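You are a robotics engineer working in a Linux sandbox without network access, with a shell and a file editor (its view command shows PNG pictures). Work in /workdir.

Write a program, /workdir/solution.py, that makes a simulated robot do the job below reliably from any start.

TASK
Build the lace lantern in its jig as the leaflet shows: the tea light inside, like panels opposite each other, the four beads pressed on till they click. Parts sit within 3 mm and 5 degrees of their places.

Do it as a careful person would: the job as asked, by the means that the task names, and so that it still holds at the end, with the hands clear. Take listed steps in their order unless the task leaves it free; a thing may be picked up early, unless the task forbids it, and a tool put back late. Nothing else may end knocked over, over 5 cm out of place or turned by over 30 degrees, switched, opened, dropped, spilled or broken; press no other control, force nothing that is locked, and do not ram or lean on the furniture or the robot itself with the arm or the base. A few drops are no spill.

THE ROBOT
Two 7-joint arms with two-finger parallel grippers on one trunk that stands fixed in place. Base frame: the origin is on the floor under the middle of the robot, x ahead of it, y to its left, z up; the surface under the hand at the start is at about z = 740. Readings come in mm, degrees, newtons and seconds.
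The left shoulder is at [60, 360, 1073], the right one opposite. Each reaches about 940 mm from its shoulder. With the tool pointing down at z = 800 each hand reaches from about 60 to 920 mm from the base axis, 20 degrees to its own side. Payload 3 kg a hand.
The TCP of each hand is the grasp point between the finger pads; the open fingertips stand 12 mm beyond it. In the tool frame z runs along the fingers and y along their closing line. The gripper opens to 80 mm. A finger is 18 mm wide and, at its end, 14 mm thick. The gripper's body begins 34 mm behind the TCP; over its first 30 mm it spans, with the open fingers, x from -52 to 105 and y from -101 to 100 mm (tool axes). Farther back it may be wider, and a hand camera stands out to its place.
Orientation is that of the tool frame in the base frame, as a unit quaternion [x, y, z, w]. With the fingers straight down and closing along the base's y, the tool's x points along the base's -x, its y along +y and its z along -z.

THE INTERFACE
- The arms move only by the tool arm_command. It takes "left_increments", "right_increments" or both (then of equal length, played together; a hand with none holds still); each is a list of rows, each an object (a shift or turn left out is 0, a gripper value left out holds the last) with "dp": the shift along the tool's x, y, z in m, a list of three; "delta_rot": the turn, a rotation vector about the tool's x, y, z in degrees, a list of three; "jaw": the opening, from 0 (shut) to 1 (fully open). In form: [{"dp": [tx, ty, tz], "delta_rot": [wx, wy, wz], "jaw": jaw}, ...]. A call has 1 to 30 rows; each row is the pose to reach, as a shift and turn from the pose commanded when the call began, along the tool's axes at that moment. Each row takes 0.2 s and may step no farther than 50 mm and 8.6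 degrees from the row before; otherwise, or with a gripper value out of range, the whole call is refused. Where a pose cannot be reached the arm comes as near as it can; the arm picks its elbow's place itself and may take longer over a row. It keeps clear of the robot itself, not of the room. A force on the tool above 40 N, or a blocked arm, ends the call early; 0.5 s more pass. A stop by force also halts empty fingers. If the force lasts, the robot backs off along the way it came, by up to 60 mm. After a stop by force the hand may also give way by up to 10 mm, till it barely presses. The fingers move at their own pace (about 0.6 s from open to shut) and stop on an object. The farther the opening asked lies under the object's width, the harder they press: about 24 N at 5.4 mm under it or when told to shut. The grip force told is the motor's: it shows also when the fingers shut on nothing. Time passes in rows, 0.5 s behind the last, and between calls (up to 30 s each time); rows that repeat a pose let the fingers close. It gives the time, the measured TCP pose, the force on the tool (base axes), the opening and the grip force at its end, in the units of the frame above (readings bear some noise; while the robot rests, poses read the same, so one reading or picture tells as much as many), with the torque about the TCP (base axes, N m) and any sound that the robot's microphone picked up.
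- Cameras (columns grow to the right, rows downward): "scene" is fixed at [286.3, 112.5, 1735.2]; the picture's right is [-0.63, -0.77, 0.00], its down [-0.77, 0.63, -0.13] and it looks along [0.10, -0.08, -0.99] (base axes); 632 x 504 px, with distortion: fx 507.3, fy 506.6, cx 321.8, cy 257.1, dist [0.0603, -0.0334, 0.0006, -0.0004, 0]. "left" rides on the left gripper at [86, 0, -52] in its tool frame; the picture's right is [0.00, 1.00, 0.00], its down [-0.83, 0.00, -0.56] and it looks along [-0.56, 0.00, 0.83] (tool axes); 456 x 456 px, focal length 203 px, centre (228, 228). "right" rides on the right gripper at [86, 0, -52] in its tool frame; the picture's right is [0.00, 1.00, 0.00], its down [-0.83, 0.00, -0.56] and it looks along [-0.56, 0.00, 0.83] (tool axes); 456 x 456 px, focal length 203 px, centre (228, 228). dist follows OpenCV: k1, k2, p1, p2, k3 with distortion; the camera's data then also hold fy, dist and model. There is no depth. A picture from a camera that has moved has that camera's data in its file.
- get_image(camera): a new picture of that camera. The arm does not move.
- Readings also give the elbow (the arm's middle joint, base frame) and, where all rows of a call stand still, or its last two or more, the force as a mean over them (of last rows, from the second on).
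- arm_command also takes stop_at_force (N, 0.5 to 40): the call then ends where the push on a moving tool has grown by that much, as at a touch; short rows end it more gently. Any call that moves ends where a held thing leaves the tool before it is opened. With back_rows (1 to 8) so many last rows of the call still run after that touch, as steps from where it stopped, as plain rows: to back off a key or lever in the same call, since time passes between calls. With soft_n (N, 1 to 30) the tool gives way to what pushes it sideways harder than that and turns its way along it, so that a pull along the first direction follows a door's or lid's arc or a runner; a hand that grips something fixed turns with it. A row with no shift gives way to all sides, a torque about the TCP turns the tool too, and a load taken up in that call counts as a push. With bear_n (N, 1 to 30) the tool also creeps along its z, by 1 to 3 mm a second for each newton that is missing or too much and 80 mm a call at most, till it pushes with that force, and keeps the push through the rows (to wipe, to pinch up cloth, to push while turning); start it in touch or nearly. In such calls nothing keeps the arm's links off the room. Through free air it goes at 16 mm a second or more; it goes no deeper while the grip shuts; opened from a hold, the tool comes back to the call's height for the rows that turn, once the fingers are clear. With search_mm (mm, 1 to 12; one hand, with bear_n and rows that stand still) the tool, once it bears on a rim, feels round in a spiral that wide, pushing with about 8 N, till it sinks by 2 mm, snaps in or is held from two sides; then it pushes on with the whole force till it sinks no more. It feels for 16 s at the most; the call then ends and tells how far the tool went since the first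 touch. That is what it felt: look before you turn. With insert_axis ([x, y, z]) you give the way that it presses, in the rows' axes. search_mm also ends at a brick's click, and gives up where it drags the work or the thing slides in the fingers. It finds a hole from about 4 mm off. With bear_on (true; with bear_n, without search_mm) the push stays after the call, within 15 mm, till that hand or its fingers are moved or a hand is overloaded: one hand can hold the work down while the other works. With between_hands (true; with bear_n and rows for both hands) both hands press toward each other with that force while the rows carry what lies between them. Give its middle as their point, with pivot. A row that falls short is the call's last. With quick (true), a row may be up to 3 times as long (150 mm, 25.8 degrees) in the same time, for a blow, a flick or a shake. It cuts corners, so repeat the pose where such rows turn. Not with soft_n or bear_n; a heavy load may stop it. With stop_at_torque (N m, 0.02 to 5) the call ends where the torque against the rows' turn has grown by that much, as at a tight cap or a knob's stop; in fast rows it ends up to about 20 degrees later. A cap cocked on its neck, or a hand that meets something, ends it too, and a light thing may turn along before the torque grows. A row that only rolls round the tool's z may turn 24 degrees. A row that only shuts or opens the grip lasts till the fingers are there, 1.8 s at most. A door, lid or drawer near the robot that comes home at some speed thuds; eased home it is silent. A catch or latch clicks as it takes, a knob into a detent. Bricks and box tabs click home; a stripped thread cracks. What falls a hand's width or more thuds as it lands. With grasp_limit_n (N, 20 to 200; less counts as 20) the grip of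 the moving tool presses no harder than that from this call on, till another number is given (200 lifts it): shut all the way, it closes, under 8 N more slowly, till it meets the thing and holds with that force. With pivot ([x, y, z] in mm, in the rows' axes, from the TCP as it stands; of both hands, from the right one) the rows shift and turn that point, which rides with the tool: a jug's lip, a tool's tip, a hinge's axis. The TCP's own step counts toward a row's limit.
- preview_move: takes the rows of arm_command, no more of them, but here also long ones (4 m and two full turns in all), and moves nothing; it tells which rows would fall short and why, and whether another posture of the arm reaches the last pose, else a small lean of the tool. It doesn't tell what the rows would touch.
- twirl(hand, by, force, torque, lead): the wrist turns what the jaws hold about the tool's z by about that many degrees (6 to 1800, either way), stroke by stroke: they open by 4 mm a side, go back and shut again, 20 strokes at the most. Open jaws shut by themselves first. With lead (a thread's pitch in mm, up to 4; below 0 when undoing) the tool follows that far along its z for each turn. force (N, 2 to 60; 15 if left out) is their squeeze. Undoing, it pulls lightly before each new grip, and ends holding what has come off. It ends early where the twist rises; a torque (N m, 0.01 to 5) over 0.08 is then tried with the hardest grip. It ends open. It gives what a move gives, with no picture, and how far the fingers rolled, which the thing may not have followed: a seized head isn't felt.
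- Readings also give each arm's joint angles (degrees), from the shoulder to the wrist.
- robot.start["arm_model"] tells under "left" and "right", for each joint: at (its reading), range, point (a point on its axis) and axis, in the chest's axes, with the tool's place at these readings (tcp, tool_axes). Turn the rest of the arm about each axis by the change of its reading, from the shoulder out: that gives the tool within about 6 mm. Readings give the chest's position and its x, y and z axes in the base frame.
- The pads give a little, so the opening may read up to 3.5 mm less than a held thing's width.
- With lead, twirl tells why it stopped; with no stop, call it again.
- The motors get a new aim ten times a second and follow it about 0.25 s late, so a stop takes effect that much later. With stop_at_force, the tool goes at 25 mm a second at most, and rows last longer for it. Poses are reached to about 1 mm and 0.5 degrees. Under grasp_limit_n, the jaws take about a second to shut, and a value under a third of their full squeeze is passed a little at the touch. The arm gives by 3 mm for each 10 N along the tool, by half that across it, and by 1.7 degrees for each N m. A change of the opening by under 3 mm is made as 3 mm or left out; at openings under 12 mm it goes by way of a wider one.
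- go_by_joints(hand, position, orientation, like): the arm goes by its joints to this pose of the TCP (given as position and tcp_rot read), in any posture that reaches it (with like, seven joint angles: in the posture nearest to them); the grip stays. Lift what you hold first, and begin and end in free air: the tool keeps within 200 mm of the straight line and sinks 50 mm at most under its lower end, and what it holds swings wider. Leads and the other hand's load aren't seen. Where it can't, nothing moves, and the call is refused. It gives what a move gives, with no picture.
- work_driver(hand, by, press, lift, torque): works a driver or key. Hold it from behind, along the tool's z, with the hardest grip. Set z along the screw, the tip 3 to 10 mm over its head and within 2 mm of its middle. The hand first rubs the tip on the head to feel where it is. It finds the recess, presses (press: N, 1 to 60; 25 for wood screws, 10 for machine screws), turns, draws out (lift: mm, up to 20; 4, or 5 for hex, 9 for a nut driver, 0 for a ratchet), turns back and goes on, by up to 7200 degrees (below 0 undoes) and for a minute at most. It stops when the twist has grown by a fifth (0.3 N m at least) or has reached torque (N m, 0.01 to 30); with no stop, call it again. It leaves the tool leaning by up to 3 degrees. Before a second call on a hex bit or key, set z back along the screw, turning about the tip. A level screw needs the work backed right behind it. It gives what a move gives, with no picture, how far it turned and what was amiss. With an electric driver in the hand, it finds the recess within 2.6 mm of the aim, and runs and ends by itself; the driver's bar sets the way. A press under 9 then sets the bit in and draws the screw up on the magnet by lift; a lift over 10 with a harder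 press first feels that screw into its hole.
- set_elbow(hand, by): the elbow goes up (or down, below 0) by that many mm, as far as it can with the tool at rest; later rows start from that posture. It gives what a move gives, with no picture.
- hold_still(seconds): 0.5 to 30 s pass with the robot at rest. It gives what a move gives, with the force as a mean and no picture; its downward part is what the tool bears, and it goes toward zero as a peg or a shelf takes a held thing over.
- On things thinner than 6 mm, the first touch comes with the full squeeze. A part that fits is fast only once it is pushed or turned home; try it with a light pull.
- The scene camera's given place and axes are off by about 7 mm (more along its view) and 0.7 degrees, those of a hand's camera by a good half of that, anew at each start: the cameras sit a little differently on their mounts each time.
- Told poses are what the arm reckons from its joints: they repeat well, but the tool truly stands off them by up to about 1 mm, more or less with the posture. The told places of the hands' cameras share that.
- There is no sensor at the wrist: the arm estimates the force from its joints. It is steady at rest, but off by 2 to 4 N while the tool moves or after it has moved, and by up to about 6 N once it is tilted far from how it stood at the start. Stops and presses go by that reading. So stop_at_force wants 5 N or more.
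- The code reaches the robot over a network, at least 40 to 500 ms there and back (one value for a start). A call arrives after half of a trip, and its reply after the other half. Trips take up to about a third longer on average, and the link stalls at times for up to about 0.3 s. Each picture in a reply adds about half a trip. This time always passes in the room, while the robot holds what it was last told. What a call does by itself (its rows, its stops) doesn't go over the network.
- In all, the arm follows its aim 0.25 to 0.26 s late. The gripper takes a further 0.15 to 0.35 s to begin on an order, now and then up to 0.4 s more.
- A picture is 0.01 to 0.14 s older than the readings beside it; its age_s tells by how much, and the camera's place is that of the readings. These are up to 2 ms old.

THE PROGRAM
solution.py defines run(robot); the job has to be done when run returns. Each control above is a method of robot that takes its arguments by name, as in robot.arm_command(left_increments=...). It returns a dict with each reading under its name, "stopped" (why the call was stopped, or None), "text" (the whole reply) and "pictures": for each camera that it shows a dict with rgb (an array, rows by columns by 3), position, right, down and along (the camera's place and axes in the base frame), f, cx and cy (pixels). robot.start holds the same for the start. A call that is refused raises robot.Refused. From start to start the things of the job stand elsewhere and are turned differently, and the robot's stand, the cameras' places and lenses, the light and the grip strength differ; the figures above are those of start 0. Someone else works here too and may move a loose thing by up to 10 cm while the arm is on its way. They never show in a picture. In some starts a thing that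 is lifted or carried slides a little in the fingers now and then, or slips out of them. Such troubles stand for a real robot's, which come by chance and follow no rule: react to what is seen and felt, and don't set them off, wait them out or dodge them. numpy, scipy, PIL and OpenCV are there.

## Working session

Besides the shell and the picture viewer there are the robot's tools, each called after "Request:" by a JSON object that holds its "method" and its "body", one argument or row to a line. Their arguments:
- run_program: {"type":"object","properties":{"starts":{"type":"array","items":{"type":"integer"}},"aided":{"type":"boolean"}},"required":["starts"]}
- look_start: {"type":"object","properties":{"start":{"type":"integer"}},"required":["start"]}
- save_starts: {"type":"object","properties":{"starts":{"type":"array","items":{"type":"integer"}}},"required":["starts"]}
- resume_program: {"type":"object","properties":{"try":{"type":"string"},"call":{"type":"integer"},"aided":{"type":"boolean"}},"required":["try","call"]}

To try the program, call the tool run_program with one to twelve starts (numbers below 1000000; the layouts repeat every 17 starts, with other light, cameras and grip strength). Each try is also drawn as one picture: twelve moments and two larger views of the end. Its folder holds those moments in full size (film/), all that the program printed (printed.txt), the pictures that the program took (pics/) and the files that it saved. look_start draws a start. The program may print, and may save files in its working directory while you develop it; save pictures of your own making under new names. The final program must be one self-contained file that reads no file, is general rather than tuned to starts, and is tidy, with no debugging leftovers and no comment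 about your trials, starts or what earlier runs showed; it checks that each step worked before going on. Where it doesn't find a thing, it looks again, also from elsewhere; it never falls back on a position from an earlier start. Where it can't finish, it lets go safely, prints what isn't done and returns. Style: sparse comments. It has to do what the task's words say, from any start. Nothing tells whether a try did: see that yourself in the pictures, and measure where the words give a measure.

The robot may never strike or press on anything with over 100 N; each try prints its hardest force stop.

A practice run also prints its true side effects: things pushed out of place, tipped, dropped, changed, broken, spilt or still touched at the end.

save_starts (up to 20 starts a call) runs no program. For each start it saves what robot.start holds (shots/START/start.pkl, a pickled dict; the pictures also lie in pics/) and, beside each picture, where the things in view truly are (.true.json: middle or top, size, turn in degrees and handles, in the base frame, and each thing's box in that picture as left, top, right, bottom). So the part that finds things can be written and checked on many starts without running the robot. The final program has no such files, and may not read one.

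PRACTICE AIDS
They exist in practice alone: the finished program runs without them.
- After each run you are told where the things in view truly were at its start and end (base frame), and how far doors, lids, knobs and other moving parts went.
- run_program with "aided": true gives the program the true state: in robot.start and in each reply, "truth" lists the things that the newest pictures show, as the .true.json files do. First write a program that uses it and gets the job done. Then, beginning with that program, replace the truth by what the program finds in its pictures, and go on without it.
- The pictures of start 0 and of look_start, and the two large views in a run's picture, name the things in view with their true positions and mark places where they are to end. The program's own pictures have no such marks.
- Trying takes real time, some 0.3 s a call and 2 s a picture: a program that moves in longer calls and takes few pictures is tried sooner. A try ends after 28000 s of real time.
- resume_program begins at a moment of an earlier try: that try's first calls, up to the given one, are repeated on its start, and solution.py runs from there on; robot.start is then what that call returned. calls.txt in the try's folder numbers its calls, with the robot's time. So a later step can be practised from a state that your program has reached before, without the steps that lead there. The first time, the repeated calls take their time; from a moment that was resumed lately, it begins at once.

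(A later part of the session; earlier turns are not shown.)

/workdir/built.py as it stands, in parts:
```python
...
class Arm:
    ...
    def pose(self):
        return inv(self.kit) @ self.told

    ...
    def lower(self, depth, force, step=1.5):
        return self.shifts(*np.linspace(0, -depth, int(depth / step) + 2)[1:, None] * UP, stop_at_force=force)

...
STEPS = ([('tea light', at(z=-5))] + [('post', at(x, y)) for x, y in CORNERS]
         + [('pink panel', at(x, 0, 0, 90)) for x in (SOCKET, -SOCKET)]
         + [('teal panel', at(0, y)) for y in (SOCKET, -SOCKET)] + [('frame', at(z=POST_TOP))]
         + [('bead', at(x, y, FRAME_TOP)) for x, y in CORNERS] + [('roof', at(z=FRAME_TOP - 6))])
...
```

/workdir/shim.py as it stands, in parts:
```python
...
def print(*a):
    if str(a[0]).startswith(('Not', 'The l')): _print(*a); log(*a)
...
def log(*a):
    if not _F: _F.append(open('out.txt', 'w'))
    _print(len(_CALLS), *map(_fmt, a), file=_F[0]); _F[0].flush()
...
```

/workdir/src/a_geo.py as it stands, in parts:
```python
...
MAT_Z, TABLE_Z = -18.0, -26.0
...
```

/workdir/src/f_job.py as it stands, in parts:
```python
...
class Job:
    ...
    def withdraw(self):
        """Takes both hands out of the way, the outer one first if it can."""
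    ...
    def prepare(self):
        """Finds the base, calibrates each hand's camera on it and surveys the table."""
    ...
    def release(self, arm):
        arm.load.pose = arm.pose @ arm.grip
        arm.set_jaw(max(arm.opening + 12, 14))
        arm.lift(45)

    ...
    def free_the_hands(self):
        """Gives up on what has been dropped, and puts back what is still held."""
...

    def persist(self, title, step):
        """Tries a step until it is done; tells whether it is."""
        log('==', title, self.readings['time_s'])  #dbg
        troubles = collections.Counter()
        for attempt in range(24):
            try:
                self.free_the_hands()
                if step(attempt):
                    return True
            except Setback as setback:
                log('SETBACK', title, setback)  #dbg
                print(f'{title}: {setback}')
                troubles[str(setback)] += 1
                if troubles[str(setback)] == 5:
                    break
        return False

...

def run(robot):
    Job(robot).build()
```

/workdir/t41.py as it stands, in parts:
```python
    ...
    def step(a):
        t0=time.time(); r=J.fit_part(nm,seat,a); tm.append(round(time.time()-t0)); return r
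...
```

```bash
cd /workdir; cat ed.py; python3 - <<'EOF'
import re
p='src/f_job.py'; s=open(p).read()
old=s[s.index("    def persist(self, title, step):"):s.index("def run(robot):")]
new='''    def let_go(self):
        """Sets what is still held on whatever is under it."""
        for arm in self.arms:
            with contextlib.suppress(Setback):
                if arm.load:
                    arm.lower(arm.pose[2, 3] - TABLE_Z, 6, 4)
                    self.release(arm)
            arm.load = None

    def persist(self, title, step):
        """Tries a step until it is done; tells whether it is."""
        log('==', title, self.readings['time_s'])  #dbg
        troubles = collections.Counter()
        for attempt in range(24):
            try:
                self.free_the_hands()
                if step(attempt):
                    return True
            except (Setback, ValueError, IndexError) as trouble:
                log('SETBACK', title, trouble if isinstance(trouble, Setback) else _tb.format_exc()[-600:])  #dbg
                print(f'{title}: {trouble}')
                troubles[str(trouble)] += 1
                if troubles[str(trouble)] == 5:
                    break
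        return False

    def build(self):
        steps = list(STEPS)
        if self.persist('survey', lambda attempt: self.prepare()):
            while steps and self.persist(steps[0][0], functools.partial(self.fit_part, *steps[0])):
                del steps[0]
        if not self.persist('clearing the hands', lambda attempt: self.withdraw()):
            self.let_go()
        print('Not done: ' + ', '.join(name for name, _ in steps) if steps else 'The lantern is built.')


'''
s=s.replace(old,new); open(p,'w').write(s)
EOF
python3 build.py; timeout 500 python3 mock.py 1 4 2>&1 | tail -12
```

```text
def sub(f,a,b,n=1):
    f='/workdir/src/'+[x for x in __import__('os').listdir('/workdir/src') if x.startswith(f)][0]
    s=open(f).read(); assert s.count(a)==n,(f,a,s.count(a)); open(f,'w').write(s.replace(a,b))
def between(f,a,b,new):
    f='/workdir/src/'+[x for x in __import__('os').listdir('/workdir/src') if x.startswith(f)][0]
    s=open(f).read(); i=s.index(a); j=s.index(b,i+1) if b else len(s); open(f,'w').write(s[:i]+new+s[j:])
1938 lines
1 16 s {'via': 3, 'swings': 83, 'legs': 108, 'zmax': 310, 'views': 4} watch 14 loss 0.1 j5 91.0 
    tea R2 beadL3 postL2 postL2 postL2 postL2 pinkR2 pinkR2 tealR3 tealR3 framL2 beadR2 beadR3 beadL3 beadR7(25/25) roofR2
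4 20 s {'via': 8, 'swings': 102, 'legs': 130, 'zmax': 310, 'views': 4} watch 14 loss 0.0 j5 104.0 
    tea L3 beadR5(20/20) postL2 postL2 postL2 postL2 pinkR2 pinkR2 tealR3 tealR3 beadR6(10/10) framL2 beadR3 beadR3 beadR4 [nudge bead [ -4. -128. -8.26] right 40.0 [ 23. -154.56 -3. -127.28 127.28 0. ] [ 23. -127.56 -3. ] [ -4. -108. -8.26]] beadR4(10/10) roofR2
```

Request:
{"method": "run_program", "body": {
  "starts": [52,53,54,56,58,59,60,62]
}}

```text
start 52: the program ran to its end; ended at 1074 s after 606 calls; force stops 0; side effects: none; picture: runs/031_start52/film.png
truly, at the start (base frame, mm): lantern post middle [564.0, 115.0, 813.0], turned -90.0 degrees; lantern post middle [564.0, 175.0, 813.0], turned -90.0 degrees; lantern post middle [504.0, 115.0, 813.0], turned -90.0 degrees; lantern post middle [504.0, 175.0, 813.0], turned -90.0 degrees; pink lace panel middle [579.0, -175.0, 796.0], turned -90.0 degrees; pink lace panel middle [475.0, -175.0, 796.0], turned -90.0 degrees; teal lace panel middle [527.0, -175.0, 796.0], turned -90.0 degrees; teal lace panel middle [423.0, -175.0, 796.0], turned -90.0 degrees; battery tea light middle [373.0, 25.0, 767.0], turned 12.0 degrees; lantern top frame middle [394.0, 215.0, 760.0], turned -90.0 degrees; lantern roof middle [463.0, -325.0, 771.0], turned -158.0 degrees; pearl end bead middle [607.0, 37.0, 757.0], turned 30.0 degrees; pearl end bead middle [534.0, -239.0, 757.0], turned 50.0 degrees; pearl end bead middle [305.0, -259.0, 749.0], turned -133.0 degrees; pearl end bead middle [367.0, -78.0, 757.0], turned 111.0 degrees; lantern leaflet middle [781.0, 4.0, 873.0], turned -79.0 degrees
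truly, at the end (base frame, mm): lantern post middle [462.0, -56.0, 817.0], turned -89.0 degrees; lantern post middle [547.0, 27.0, 817.0], turned -179.0 degrees; lantern post middle [547.0, -56.0, 817.0], turned -90.0 degrees; lantern post middle [463.0, 28.0, 817.0], turned -90.0 degrees; pink lace panel middle [547.0, -15.0, 814.0], turned -90.0 degrees; pink lace panel middle [463.0, -14.0, 814.0], turned -90.0 degrees; teal lace panel middle [505.0, 27.0, 814.0], turned 179.0 degrees; teal lace panel middle [505.0, -56.0, 814.0], turned -180.0 degrees; lantern top frame middle [504.0, -15.0, 868.0], turned -90.0 degrees; lantern roof middle [503.0, -14.0, 888.0], turned -90.0 degrees; pearl end bead middle [547.0, 27.0, 881.0], turned -91.0 degrees; pearl end bead middle [547.0, -56.0, 881.0], turned 110.0 degrees; pearl end bead middle [463.0, 28.0, 881.0], turned -58.0 degrees; pearl end bead middle [462.0, -56.0, 881.0], turned 141.0 degrees
The lantern is built.

start 53: the program ran to its end; ended at 1016 s after 628 calls; force stops 0; side effects: none; picture: runs/031_start53/film.png
truly, at the start (base frame, mm): lantern post middle [664.0, 165.0, 813.0], turned -90.0 degrees; lantern post middle [664.0, 225.0, 813.0], turned -90.0 degrees; lantern post middle [604.0, 165.0, 813.0], turned -90.0 degrees; lantern post middle [604.0, 225.0, 813.0], turned -90.0 degrees; pink lace panel middle [679.0, -125.0, 796.0], turned -90.0 degrees; pink lace panel middle [575.0, -125.0, 796.0], turned -90.0 degrees; teal lace panel middle [627.0, -125.0, 796.0], turned -90.0 degrees; teal lace panel middle [523.0, -125.0, 796.0], turned -90.0 degrees; battery tea light middle [475.0, 132.0, 767.0], turned 69.0 degrees; lantern top frame middle [494.0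, 265.0, 760.0], turned -90.0 degrees; lantern roof middle [475.0, -251.0, 771.0], turned -33.0 degrees; pearl end bead middle [689.0, 11.0, 757.0], turned 169.0 degrees; pearl end bead middle [439.0, -179.0, 757.0], turned 117.0 degrees; pearl end bead middle [520.0, -44.0, 757.0], turned 76.0 degrees; pearl end bead middle [422.0, -70.0, 757.0], turned -9.0 degrees; lantern base middle [604.0, 35.0, 757.0], turned -90.0 degrees
truly, at the end (base frame, mm): lantern post middle [647.0, 77.0, 817.0], turned -89.0 degrees; lantern post middle [562.0, -7.0, 817.0], turned -88.0 degrees; lantern post middle [563.0, 77.0, 817.0], turned -90.0 degrees; lantern post middle [647.0, -7.0, 817.0], turned -87.0 degrees; pink lace panel middle [646.0, 35.0, 814.0], turned -90.0 degrees; pink lace panel middle [562.0, 35.0, 814.0], turned -91.0 degrees; teal lace panel middle [605.0, 77.0, 814.0], turned 179.0 degrees; teal lace panel middle [605.0, -7.0, 814.0], turned 179.0 degrees; lantern top frame middle [604.0, 36.0, 868.0], turned -90.0 degrees; lantern roof middle [605.0, 36.0, 888.0], turned 0.0 degrees; pearl end bead middle [562.0, -7.0, 882.0], turned 56.0 degrees; pearl end bead middle [563.0, 77.0, 881.0], turned 115.0 degrees; pearl end bead middle [647.0, -7.0, 881.0], turned -26.0 degrees; pearl end bead middle [647.0, 77.0, 881.0], turned 24.0 degrees
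The lantern is built.

start 54: the program ran to its end; ended at 1473 s after 809 calls; force stops 1, the hardest at 40 N; side effects: none; picture: runs/031_start54/film.png
truly, at the start (base frame, mm): lantern post middle [614.0, 165.0, 813.0], turned -90.0 degrees; lantern post middle [614.0, 225.0, 813.0], turned -90.0 degrees; lantern post middle [554.0, 165.0, 813.0], turned -90.0 degrees; lantern post middle [554.0, 225.0, 813.0], turned -90.0 degrees; pink lace panel middle [629.0, -125.0, 796.0], turned -90.0 degrees; pink lace panel middle [525.0, -125.0, 796.0], turned -90.0 degrees; teal lace panel middle [577.0, -125.0, 796.0], turned -90.0 degrees; teal lace panel middle [473.0, -125.0, 796.0], turned -90.0 degrees; battery tea light middle [504.0, 133.0, 767.0], turned -172.0 degrees; lantern top frame middle [444.0, 265.0, 760.0], turned -90.0 degrees; lantern roof middle [547.0, -261.0, 771.0], turned -19.0 degrees; pearl end bead middle [368.0, -171.0, 757.0], turned 5.0 degrees; pearl end bead middle [444.0, -37.0, 757.0], turned 99.0 degrees; pearl end bead middle [355.0, -28.0, 749.0], turned 117.0 degrees; pearl end bead middle [397.0, -288.0, 757.0], turned 147.0 degrees; lantern leaflet middle [836.0, 103.0, 873.0], turned -98.0 degrees
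truly, at the end (base frame, mm): lantern post middle [513.0, 76.0, 817.0], turned -90.0 degrees; lantern post middle [597.0, -7.0, 817.0], turned -90.0 degrees; lantern post middle [597.0, 77.0, 817.0], turned -90.0 degrees; lantern post middle [513.0, -8.0, 817.0], turned -90.0 degrees; pink lace panel middle [597.0, 34.0, 814.0], turned -90.0 degrees; pink lace panel middle [513.0, 34.0, 814.0], turned -91.0 degrees; teal lace panel middle [555.0, 76.0, 814.0], turned -180.0 degrees; teal lace panel middle [555.0, -7.0, 814.0], turned 180.0 degrees; lantern top frame middle [555.0, 35.0, 868.0], turned 180.0 degrees; lantern roof middle [554.0, 35.0, 888.0], turned 0.0 degrees; pearl end bead middle [513.0, -8.0, 881.0], turned 65.0 degrees; pearl end bead middle [597.0, -7.0, 882.0], turned 175.0 degrees; pearl end bead middle [513.0, 76.0, 881.0], turned -3.0 degrees; pearl end bead middle [597.0, 77.0, 881.0], turned -154.0 degrees
The lantern is built.

start 56: the program ran to its end; ended at 810 s after 566 calls; force stops 0; side effects: none; picture: runs/031_start56/film.png
truly, at the start (base frame, mm): lantern post middle [514.0, 65.0, 813.0], turned -90.0 degrees; lantern post middle [514.0, 125.0, 813.0], turned -90.0 degrees; lantern post middle [454.0, 65.0, 813.0], turned -90.0 degrees; lantern post middle [454.0, 125.0, 813.0], turned -90.0 degrees; pink lace panel middle [529.0, -225.0, 796.0], turned -90.0 degrees; pink lace panel middle [425.0, -225.0, 796.0], turned -90.0 degrees; teal lace panel middle [477.0, -225.0, 796.0], turned -90.0 degrees; teal lace panel middle [373.0, -225.0, 796.0], turned -90.0 degrees; battery tea light middle [357.0, -45.0, 767.0], turned 95.0 degrees; lantern top frame middle [344.0, 165.0, 760.0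], turned -90.0 degrees; lantern roof middle [415.0, -379.0, 771.0], turned 125.0 degrees; pearl end bead middle [519.0, -302.0, 757.0], turned -176.0 degrees; pearl end bead middle [553.0, 81.0, 757.0], turned 87.0 degrees; pearl end bead middle [443.0, -150.0, 757.0], turned 104.0 degrees; pearl end bead middle [328.0, -273.0, 757.0], turned -130.0 degrees; lantern base middle [454.0, -65.0, 757.0], turned -90.0 degrees
truly, at the end (base frame, mm): lantern post middle [412.0, -22.0, 817.0], turned -90.0 degrees; lantern post middle [413.0, -106.0, 817.0], turned -90.0 degrees; lantern post middle [496.0, -23.0, 817.0], turned -89.0 degrees; lantern post middle [497.0, -106.0, 817.0], turned -90.0 degrees; pink lace panel middle [412.0, -65.0, 814.0], turned -90.0 degrees; teal lace panel middle [455.0, -22.0, 814.0], turned 180.0 degrees; teal lace panel middle [455.0, -106.0, 814.0], turned -179.0 degrees; lantern top frame middle [454.0, -64.0, 868.0], turned -90.0 degrees; lantern roof middle [455.0, -64.0, 888.0], turned 180.0 degrees; pearl end bead middle [497.0, -106.0, 881.0], turned -130.0 degrees; pearl end bead middle [496.0, -23.0, 881.0], turned -3.0 degrees; pearl end bead middle [413.0, -106.0, 881.0], turned -107.0 degrees; pearl end bead middle [412.0, -22.0, 881.0], turned -56.0 degrees
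The lantern is built.

start 58: the program ran to its end; ended at 769 s after 516 calls; force stops 0; side effects: none; picture: runs/031_start58/film.png
truly, at the start (base frame, mm): lantern post middle [514.0, 115.0, 813.0], turned -90.0 degrees; lantern post middle [514.0, 175.0, 813.0], turned -90.0 degrees; lantern post middle [454.0, 115.0, 813.0], turned -90.0 degrees; lantern post middle [454.0, 175.0, 813.0], turned -90.0 degrees; pink lace panel middle [529.0, -175.0, 796.0], turned -90.0 degrees; pink lace panel middle [425.0, -175.0, 796.0], turned -90.0 degrees; teal lace panel middle [477.0, -175.0, 796.0], turned -90.0 degrees; teal lace panel middle [373.0, -175.0, 796.0], turned -90.0 degrees; battery tea light middle [358.0, 91.0, 767.0], turned -41.0 degrees; lantern top frame middle [344.0, 215.0, 760.0], turned -90.0 degrees; lantern roof middle [482.0, -297.0, 771.0], turned -85.0 degrees; pearl end bead middle [265.0, -71.0, 757.0], turned -86.0 degrees; pearl end bead middle [279.0, 10.0, 757.0], turned -95.0 degrees; pearl end bead middle [290.0, 67.0, 757.0], turned -32.0 degrees; pearl end bead middle [552.0, -257.0, 757.0], turned 21.0 degrees; lantern leaflet middle [721.0, -20.0, 873.0], turned -81.0 degrees
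truly, at the end (base frame, mm): lantern post middle [412.0, 27.0, 817.0], turned -91.0 degrees; lantern post middle [412.0, -57.0, 817.0], turned -90.0 degrees; lantern post middle [496.0, 28.0, 817.0], turned -88.0 degrees; lantern post middle [496.0, -56.0, 817.0], turned -90.0 degrees; pink lace panel middle [496.0, -15.0, 814.0], turned -90.0 degrees; pink lace panel middle [412.0, -15.0, 814.0], turned -90.0 degrees; teal lace panel middle [454.0, 27.0, 814.0], turned -180.0 degrees; teal lace panel middle [455.0, -57.0, 814.0], turned 180.0 degrees; lantern top frame middle [454.0, -15.0, 868.0], turned -89.0 degrees; lantern roof middle [453.0, -14.0, 888.0], turned -90.0 degrees; pearl end bead middle [496.0, 28.0, 882.0], turned -69.0 degrees; pearl end bead middle [412.0, -57.0, 881.0], turned -111.0 degrees; pearl end bead middle [412.0, 26.0, 882.0], turned -20.0 degrees; pearl end bead middle [496.0, -56.0, 882.0], turned 52.0 degrees
The lantern is built.

start 59: the program ran to its end; ended at 847 s after 574 calls; force stops 0; side effects: none; picture: runs/031_start59/film.png
truly, at the start (base frame, mm): lantern post middle [514.0, 165.0, 813.0], turned -90.0 degrees; lantern post middle [514.0, 225.0, 813.0], turned -90.0 degrees; lantern post middle [454.0, 165.0, 813.0], turned -90.0 degrees; lantern post middle [454.0, 225.0, 813.0], turned -90.0 degrees; pink lace panel middle [529.0, -125.0, 796.0], turned -90.0 degrees; pink lace panel middle [425.0, -125.0, 796.0], turned -90.0 degrees; teal lace panel middle [477.0, -125.0, 796.0], turned -90.0 degrees; teal lace panel middle [373.0, -125.0, 796.0], turned -90.0 degrees; battery tea light middle [373.0, 143.0, 767.0], turned 22.0 degrees; lantern top frame middle [344.0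, 265.0, 760.0], turned -90.0 degrees; lantern roof middle [467.0, -266.0, 771.0], turned -103.0 degrees; pearl end bead middle [303.0, -260.0, 757.0], turned -154.0 degrees; pearl end bead middle [309.0, 91.0, 757.0], turned -148.0 degrees; pearl end bead middle [448.0, -125.0, 757.0], turned -164.0 degrees; pearl end bead middle [379.0, -59.0, 757.0], turned 133.0 degrees; lantern leaflet middle [740.0, 21.0, 873.0], turned -81.0 degrees
truly, at the end (base frame, mm): lantern post middle [412.0, 78.0, 817.0], turned -90.0 degrees; lantern post middle [411.0, -6.0, 817.0], turned -89.0 degrees; lantern post middle [495.0, 78.0, 817.0], turned -90.0 degrees; lantern post middle [495.0, -6.0, 817.0], turned -90.0 degrees; pink lace panel middle [495.0, 36.0, 814.0], turned -90.0 degrees; pink lace panel middle [412.0, 36.0, 814.0], turned -90.0 degrees; teal lace panel middle [453.0, 79.0, 814.0], turned 0.0 degrees; teal lace panel middle [453.0, -6.0, 814.0], turned 180.0 degrees; lantern top frame middle [453.0, 36.0, 868.0], turned -90.0 degrees; lantern roof middle [453.0, 36.0, 888.0], turned -90.0 degrees; pearl end bead middle [412.0, 78.0, 881.0], turned -77.0 degrees; pearl end bead middle [495.0, -6.0, 881.0], turned -177.0 degrees; pearl end bead middle [495.0, 78.0, 881.0], turned 106.0 degrees; pearl end bead middle [411.0, -6.0, 881.0], turned 89.0 degrees
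The lantern is built.

start 60: the program ran to its end; ended at 13 s after 8 calls; force stops 0; side effects: none; picture: runs/031_start60/film.png
truly, at the start (base frame, mm): lantern post middle [514.0, 115.0, 813.0], turned -90.0 degrees; lantern post middle [514.0, 175.0, 813.0], turned -90.0 degrees; lantern post middle [454.0, 115.0, 813.0], turned -90.0 degrees; lantern post middle [454.0, 175.0, 813.0], turned -90.0 degrees; pink lace panel middle [529.0, -175.0, 796.0], turned -90.0 degrees; pink lace panel middle [425.0, -175.0, 796.0], turned -90.0 degrees; teal lace panel middle [477.0, -175.0, 796.0], turned -90.0 degrees; teal lace panel middle [373.0, -175.0, 796.0], turned -90.0 degrees; battery tea light middle [347.0, -21.0, 767.0], turned 158.0 degrees; lantern top frame middle [344.0, 215.0, 760.0], turned -90.0 degrees; lantern roof middle [356.0, -327.0, 771.0], turned -4.0 degrees; pearl end bead middle [275.0, -255.0, 757.0], turned 133.0 degrees; pearl end bead middle [336.0, -188.0, 757.0], turned 90.0 degrees; pearl end bead middle [282.0, 59.0, 757.0], turned 165.0 degrees; pearl end bead middle [557.0, -129.0, 757.0], turned -96.0 degrees; lantern leaflet middle [730.0, 6.0, 873.0], turned -96.0 degrees
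truly, at the end (base frame, mm): lantern post middle [514.0, 115.0, 813.0], turned -90.0 degrees; lantern post middle [514.0, 175.0, 813.0], turned -90.0 degrees; lantern post middle [454.0, 115.0, 813.0], turned -90.0 degrees; lantern post middle [454.0, 175.0, 813.0], turned -90.0 degrees; pink lace panel middle [529.0, -175.0, 796.0], turned -90.0 degrees; pink lace panel middle [425.0, -175.0, 796.0], turned -90.0 degrees; teal lace panel middle [477.0, -175.0, 796.0], turned -90.0 degrees; teal lace panel middle [373.0, -175.0, 796.0], turned -90.0 degrees; battery tea light middle [347.0, -21.0, 767.0], turned 158.0 degrees; lantern top frame middle [344.0, 215.0, 760.0], turned -90.0 degrees; lantern roof middle [356.0, -327.0, 771.0], turned -4.0 degrees; pearl end bead middle [275.0, -255.0, 757.0], turned 133.0 degrees; pearl end bead middle [336.0, -188.0, 757.0], turned 90.0 degrees; pearl end bead middle [282.0, 59.0, 757.0], turned 165.0 degrees; pearl end bead middle [557.0, -129.0, 757.0], turned -96.0 degrees; lantern leaflet middle [730.0, 6.0, 873.0], turned -96.0 degrees
Not done: tea light, post, post, post, post, pink panel, pink panel, teal panel, teal panel, frame, bead, bead, bead, bead, roof

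start 62: the program ran to its end; ended at 789 s after 541 calls; force stops 0; side effects: none; picture: runs/031_start62/film.png
truly, at the start (base frame, mm): lantern post middle [614.0, 115.0, 813.0], turned -90.0 degrees; lantern post middle [614.0, 175.0, 813.0], turned -90.0 degrees; lantern post middle [554.0, 115.0, 813.0], turned -90.0 degrees; lantern post middle [554.0, 175.0, 813.0], turned -90.0 degrees; pink lace panel middle [629.0, -175.0, 796.0], turned -90.0 degrees; pink lace panel middle [525.0, -175.0, 796.0], turned -90.0 degrees; teal lace panel middle [577.0, -175.0, 796.0], turned -90.0 degrees; teal lace panel middle [473.0, -175.0, 796.0], turned -90.0 degrees; battery tea light middle [424.0, 21.0, 767.0], turned 54.0 degrees; lantern top frame middle [444.0, 215.0, 760.0], turned -90.0 degrees; lantern roof middle [530.0, -334.0, 771.0], turned -71.0 degrees; pearl end bead middle [517.0, 136.0, 757.0], turned 162.0 degrees; pearl end bead middle [366.0, 84.0, 757.0], turned 169.0 degrees; pearl end bead middle [389.0, -179.0, 757.0], turned -153.0 degrees; pearl end bead middle [661.0, -233.0, 757.0], turned 122.0 degrees; lantern base middle [554.0, -15.0, 757.0], turned -90.0 degrees
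truly, at the end (base frame, mm): lantern post middle [512.0, 28.0, 817.0], turned -92.0 degrees; lantern post middle [512.0, -56.0, 817.0], turned -90.0 degrees; lantern post middle [596.0, 28.0, 817.0], turned -89.0 degrees; lantern post middle [596.0, -57.0, 817.0], turned -90.0 degrees; pink lace panel middle [596.0, -15.0, 814.0], turned -91.0 degrees; pink lace panel middle [512.0, -15.0, 814.0], turned -90.0 degrees; teal lace panel middle [554.0, 28.0, 814.0], turned 180.0 degrees; teal lace panel middle [554.0, -56.0, 814.0], turned 180.0 degrees; lantern top frame middle [554.0, -14.0, 868.0], turned -91.0 degrees; lantern roof middle [554.0, -14.0, 888.0], turned 0.0 degrees; pearl end bead middle [512.0, 28.0, 881.0], turned 102.0 degrees; pearl end bead middle [596.0, 28.0, 881.0], turned 169.0 degrees; pearl end bead middle [512.0, -56.0, 881.0], turned -78.0 degrees; pearl end bead middle [596.0, -57.0, 881.0], turned -149.0 degrees
The lantern is built.
```

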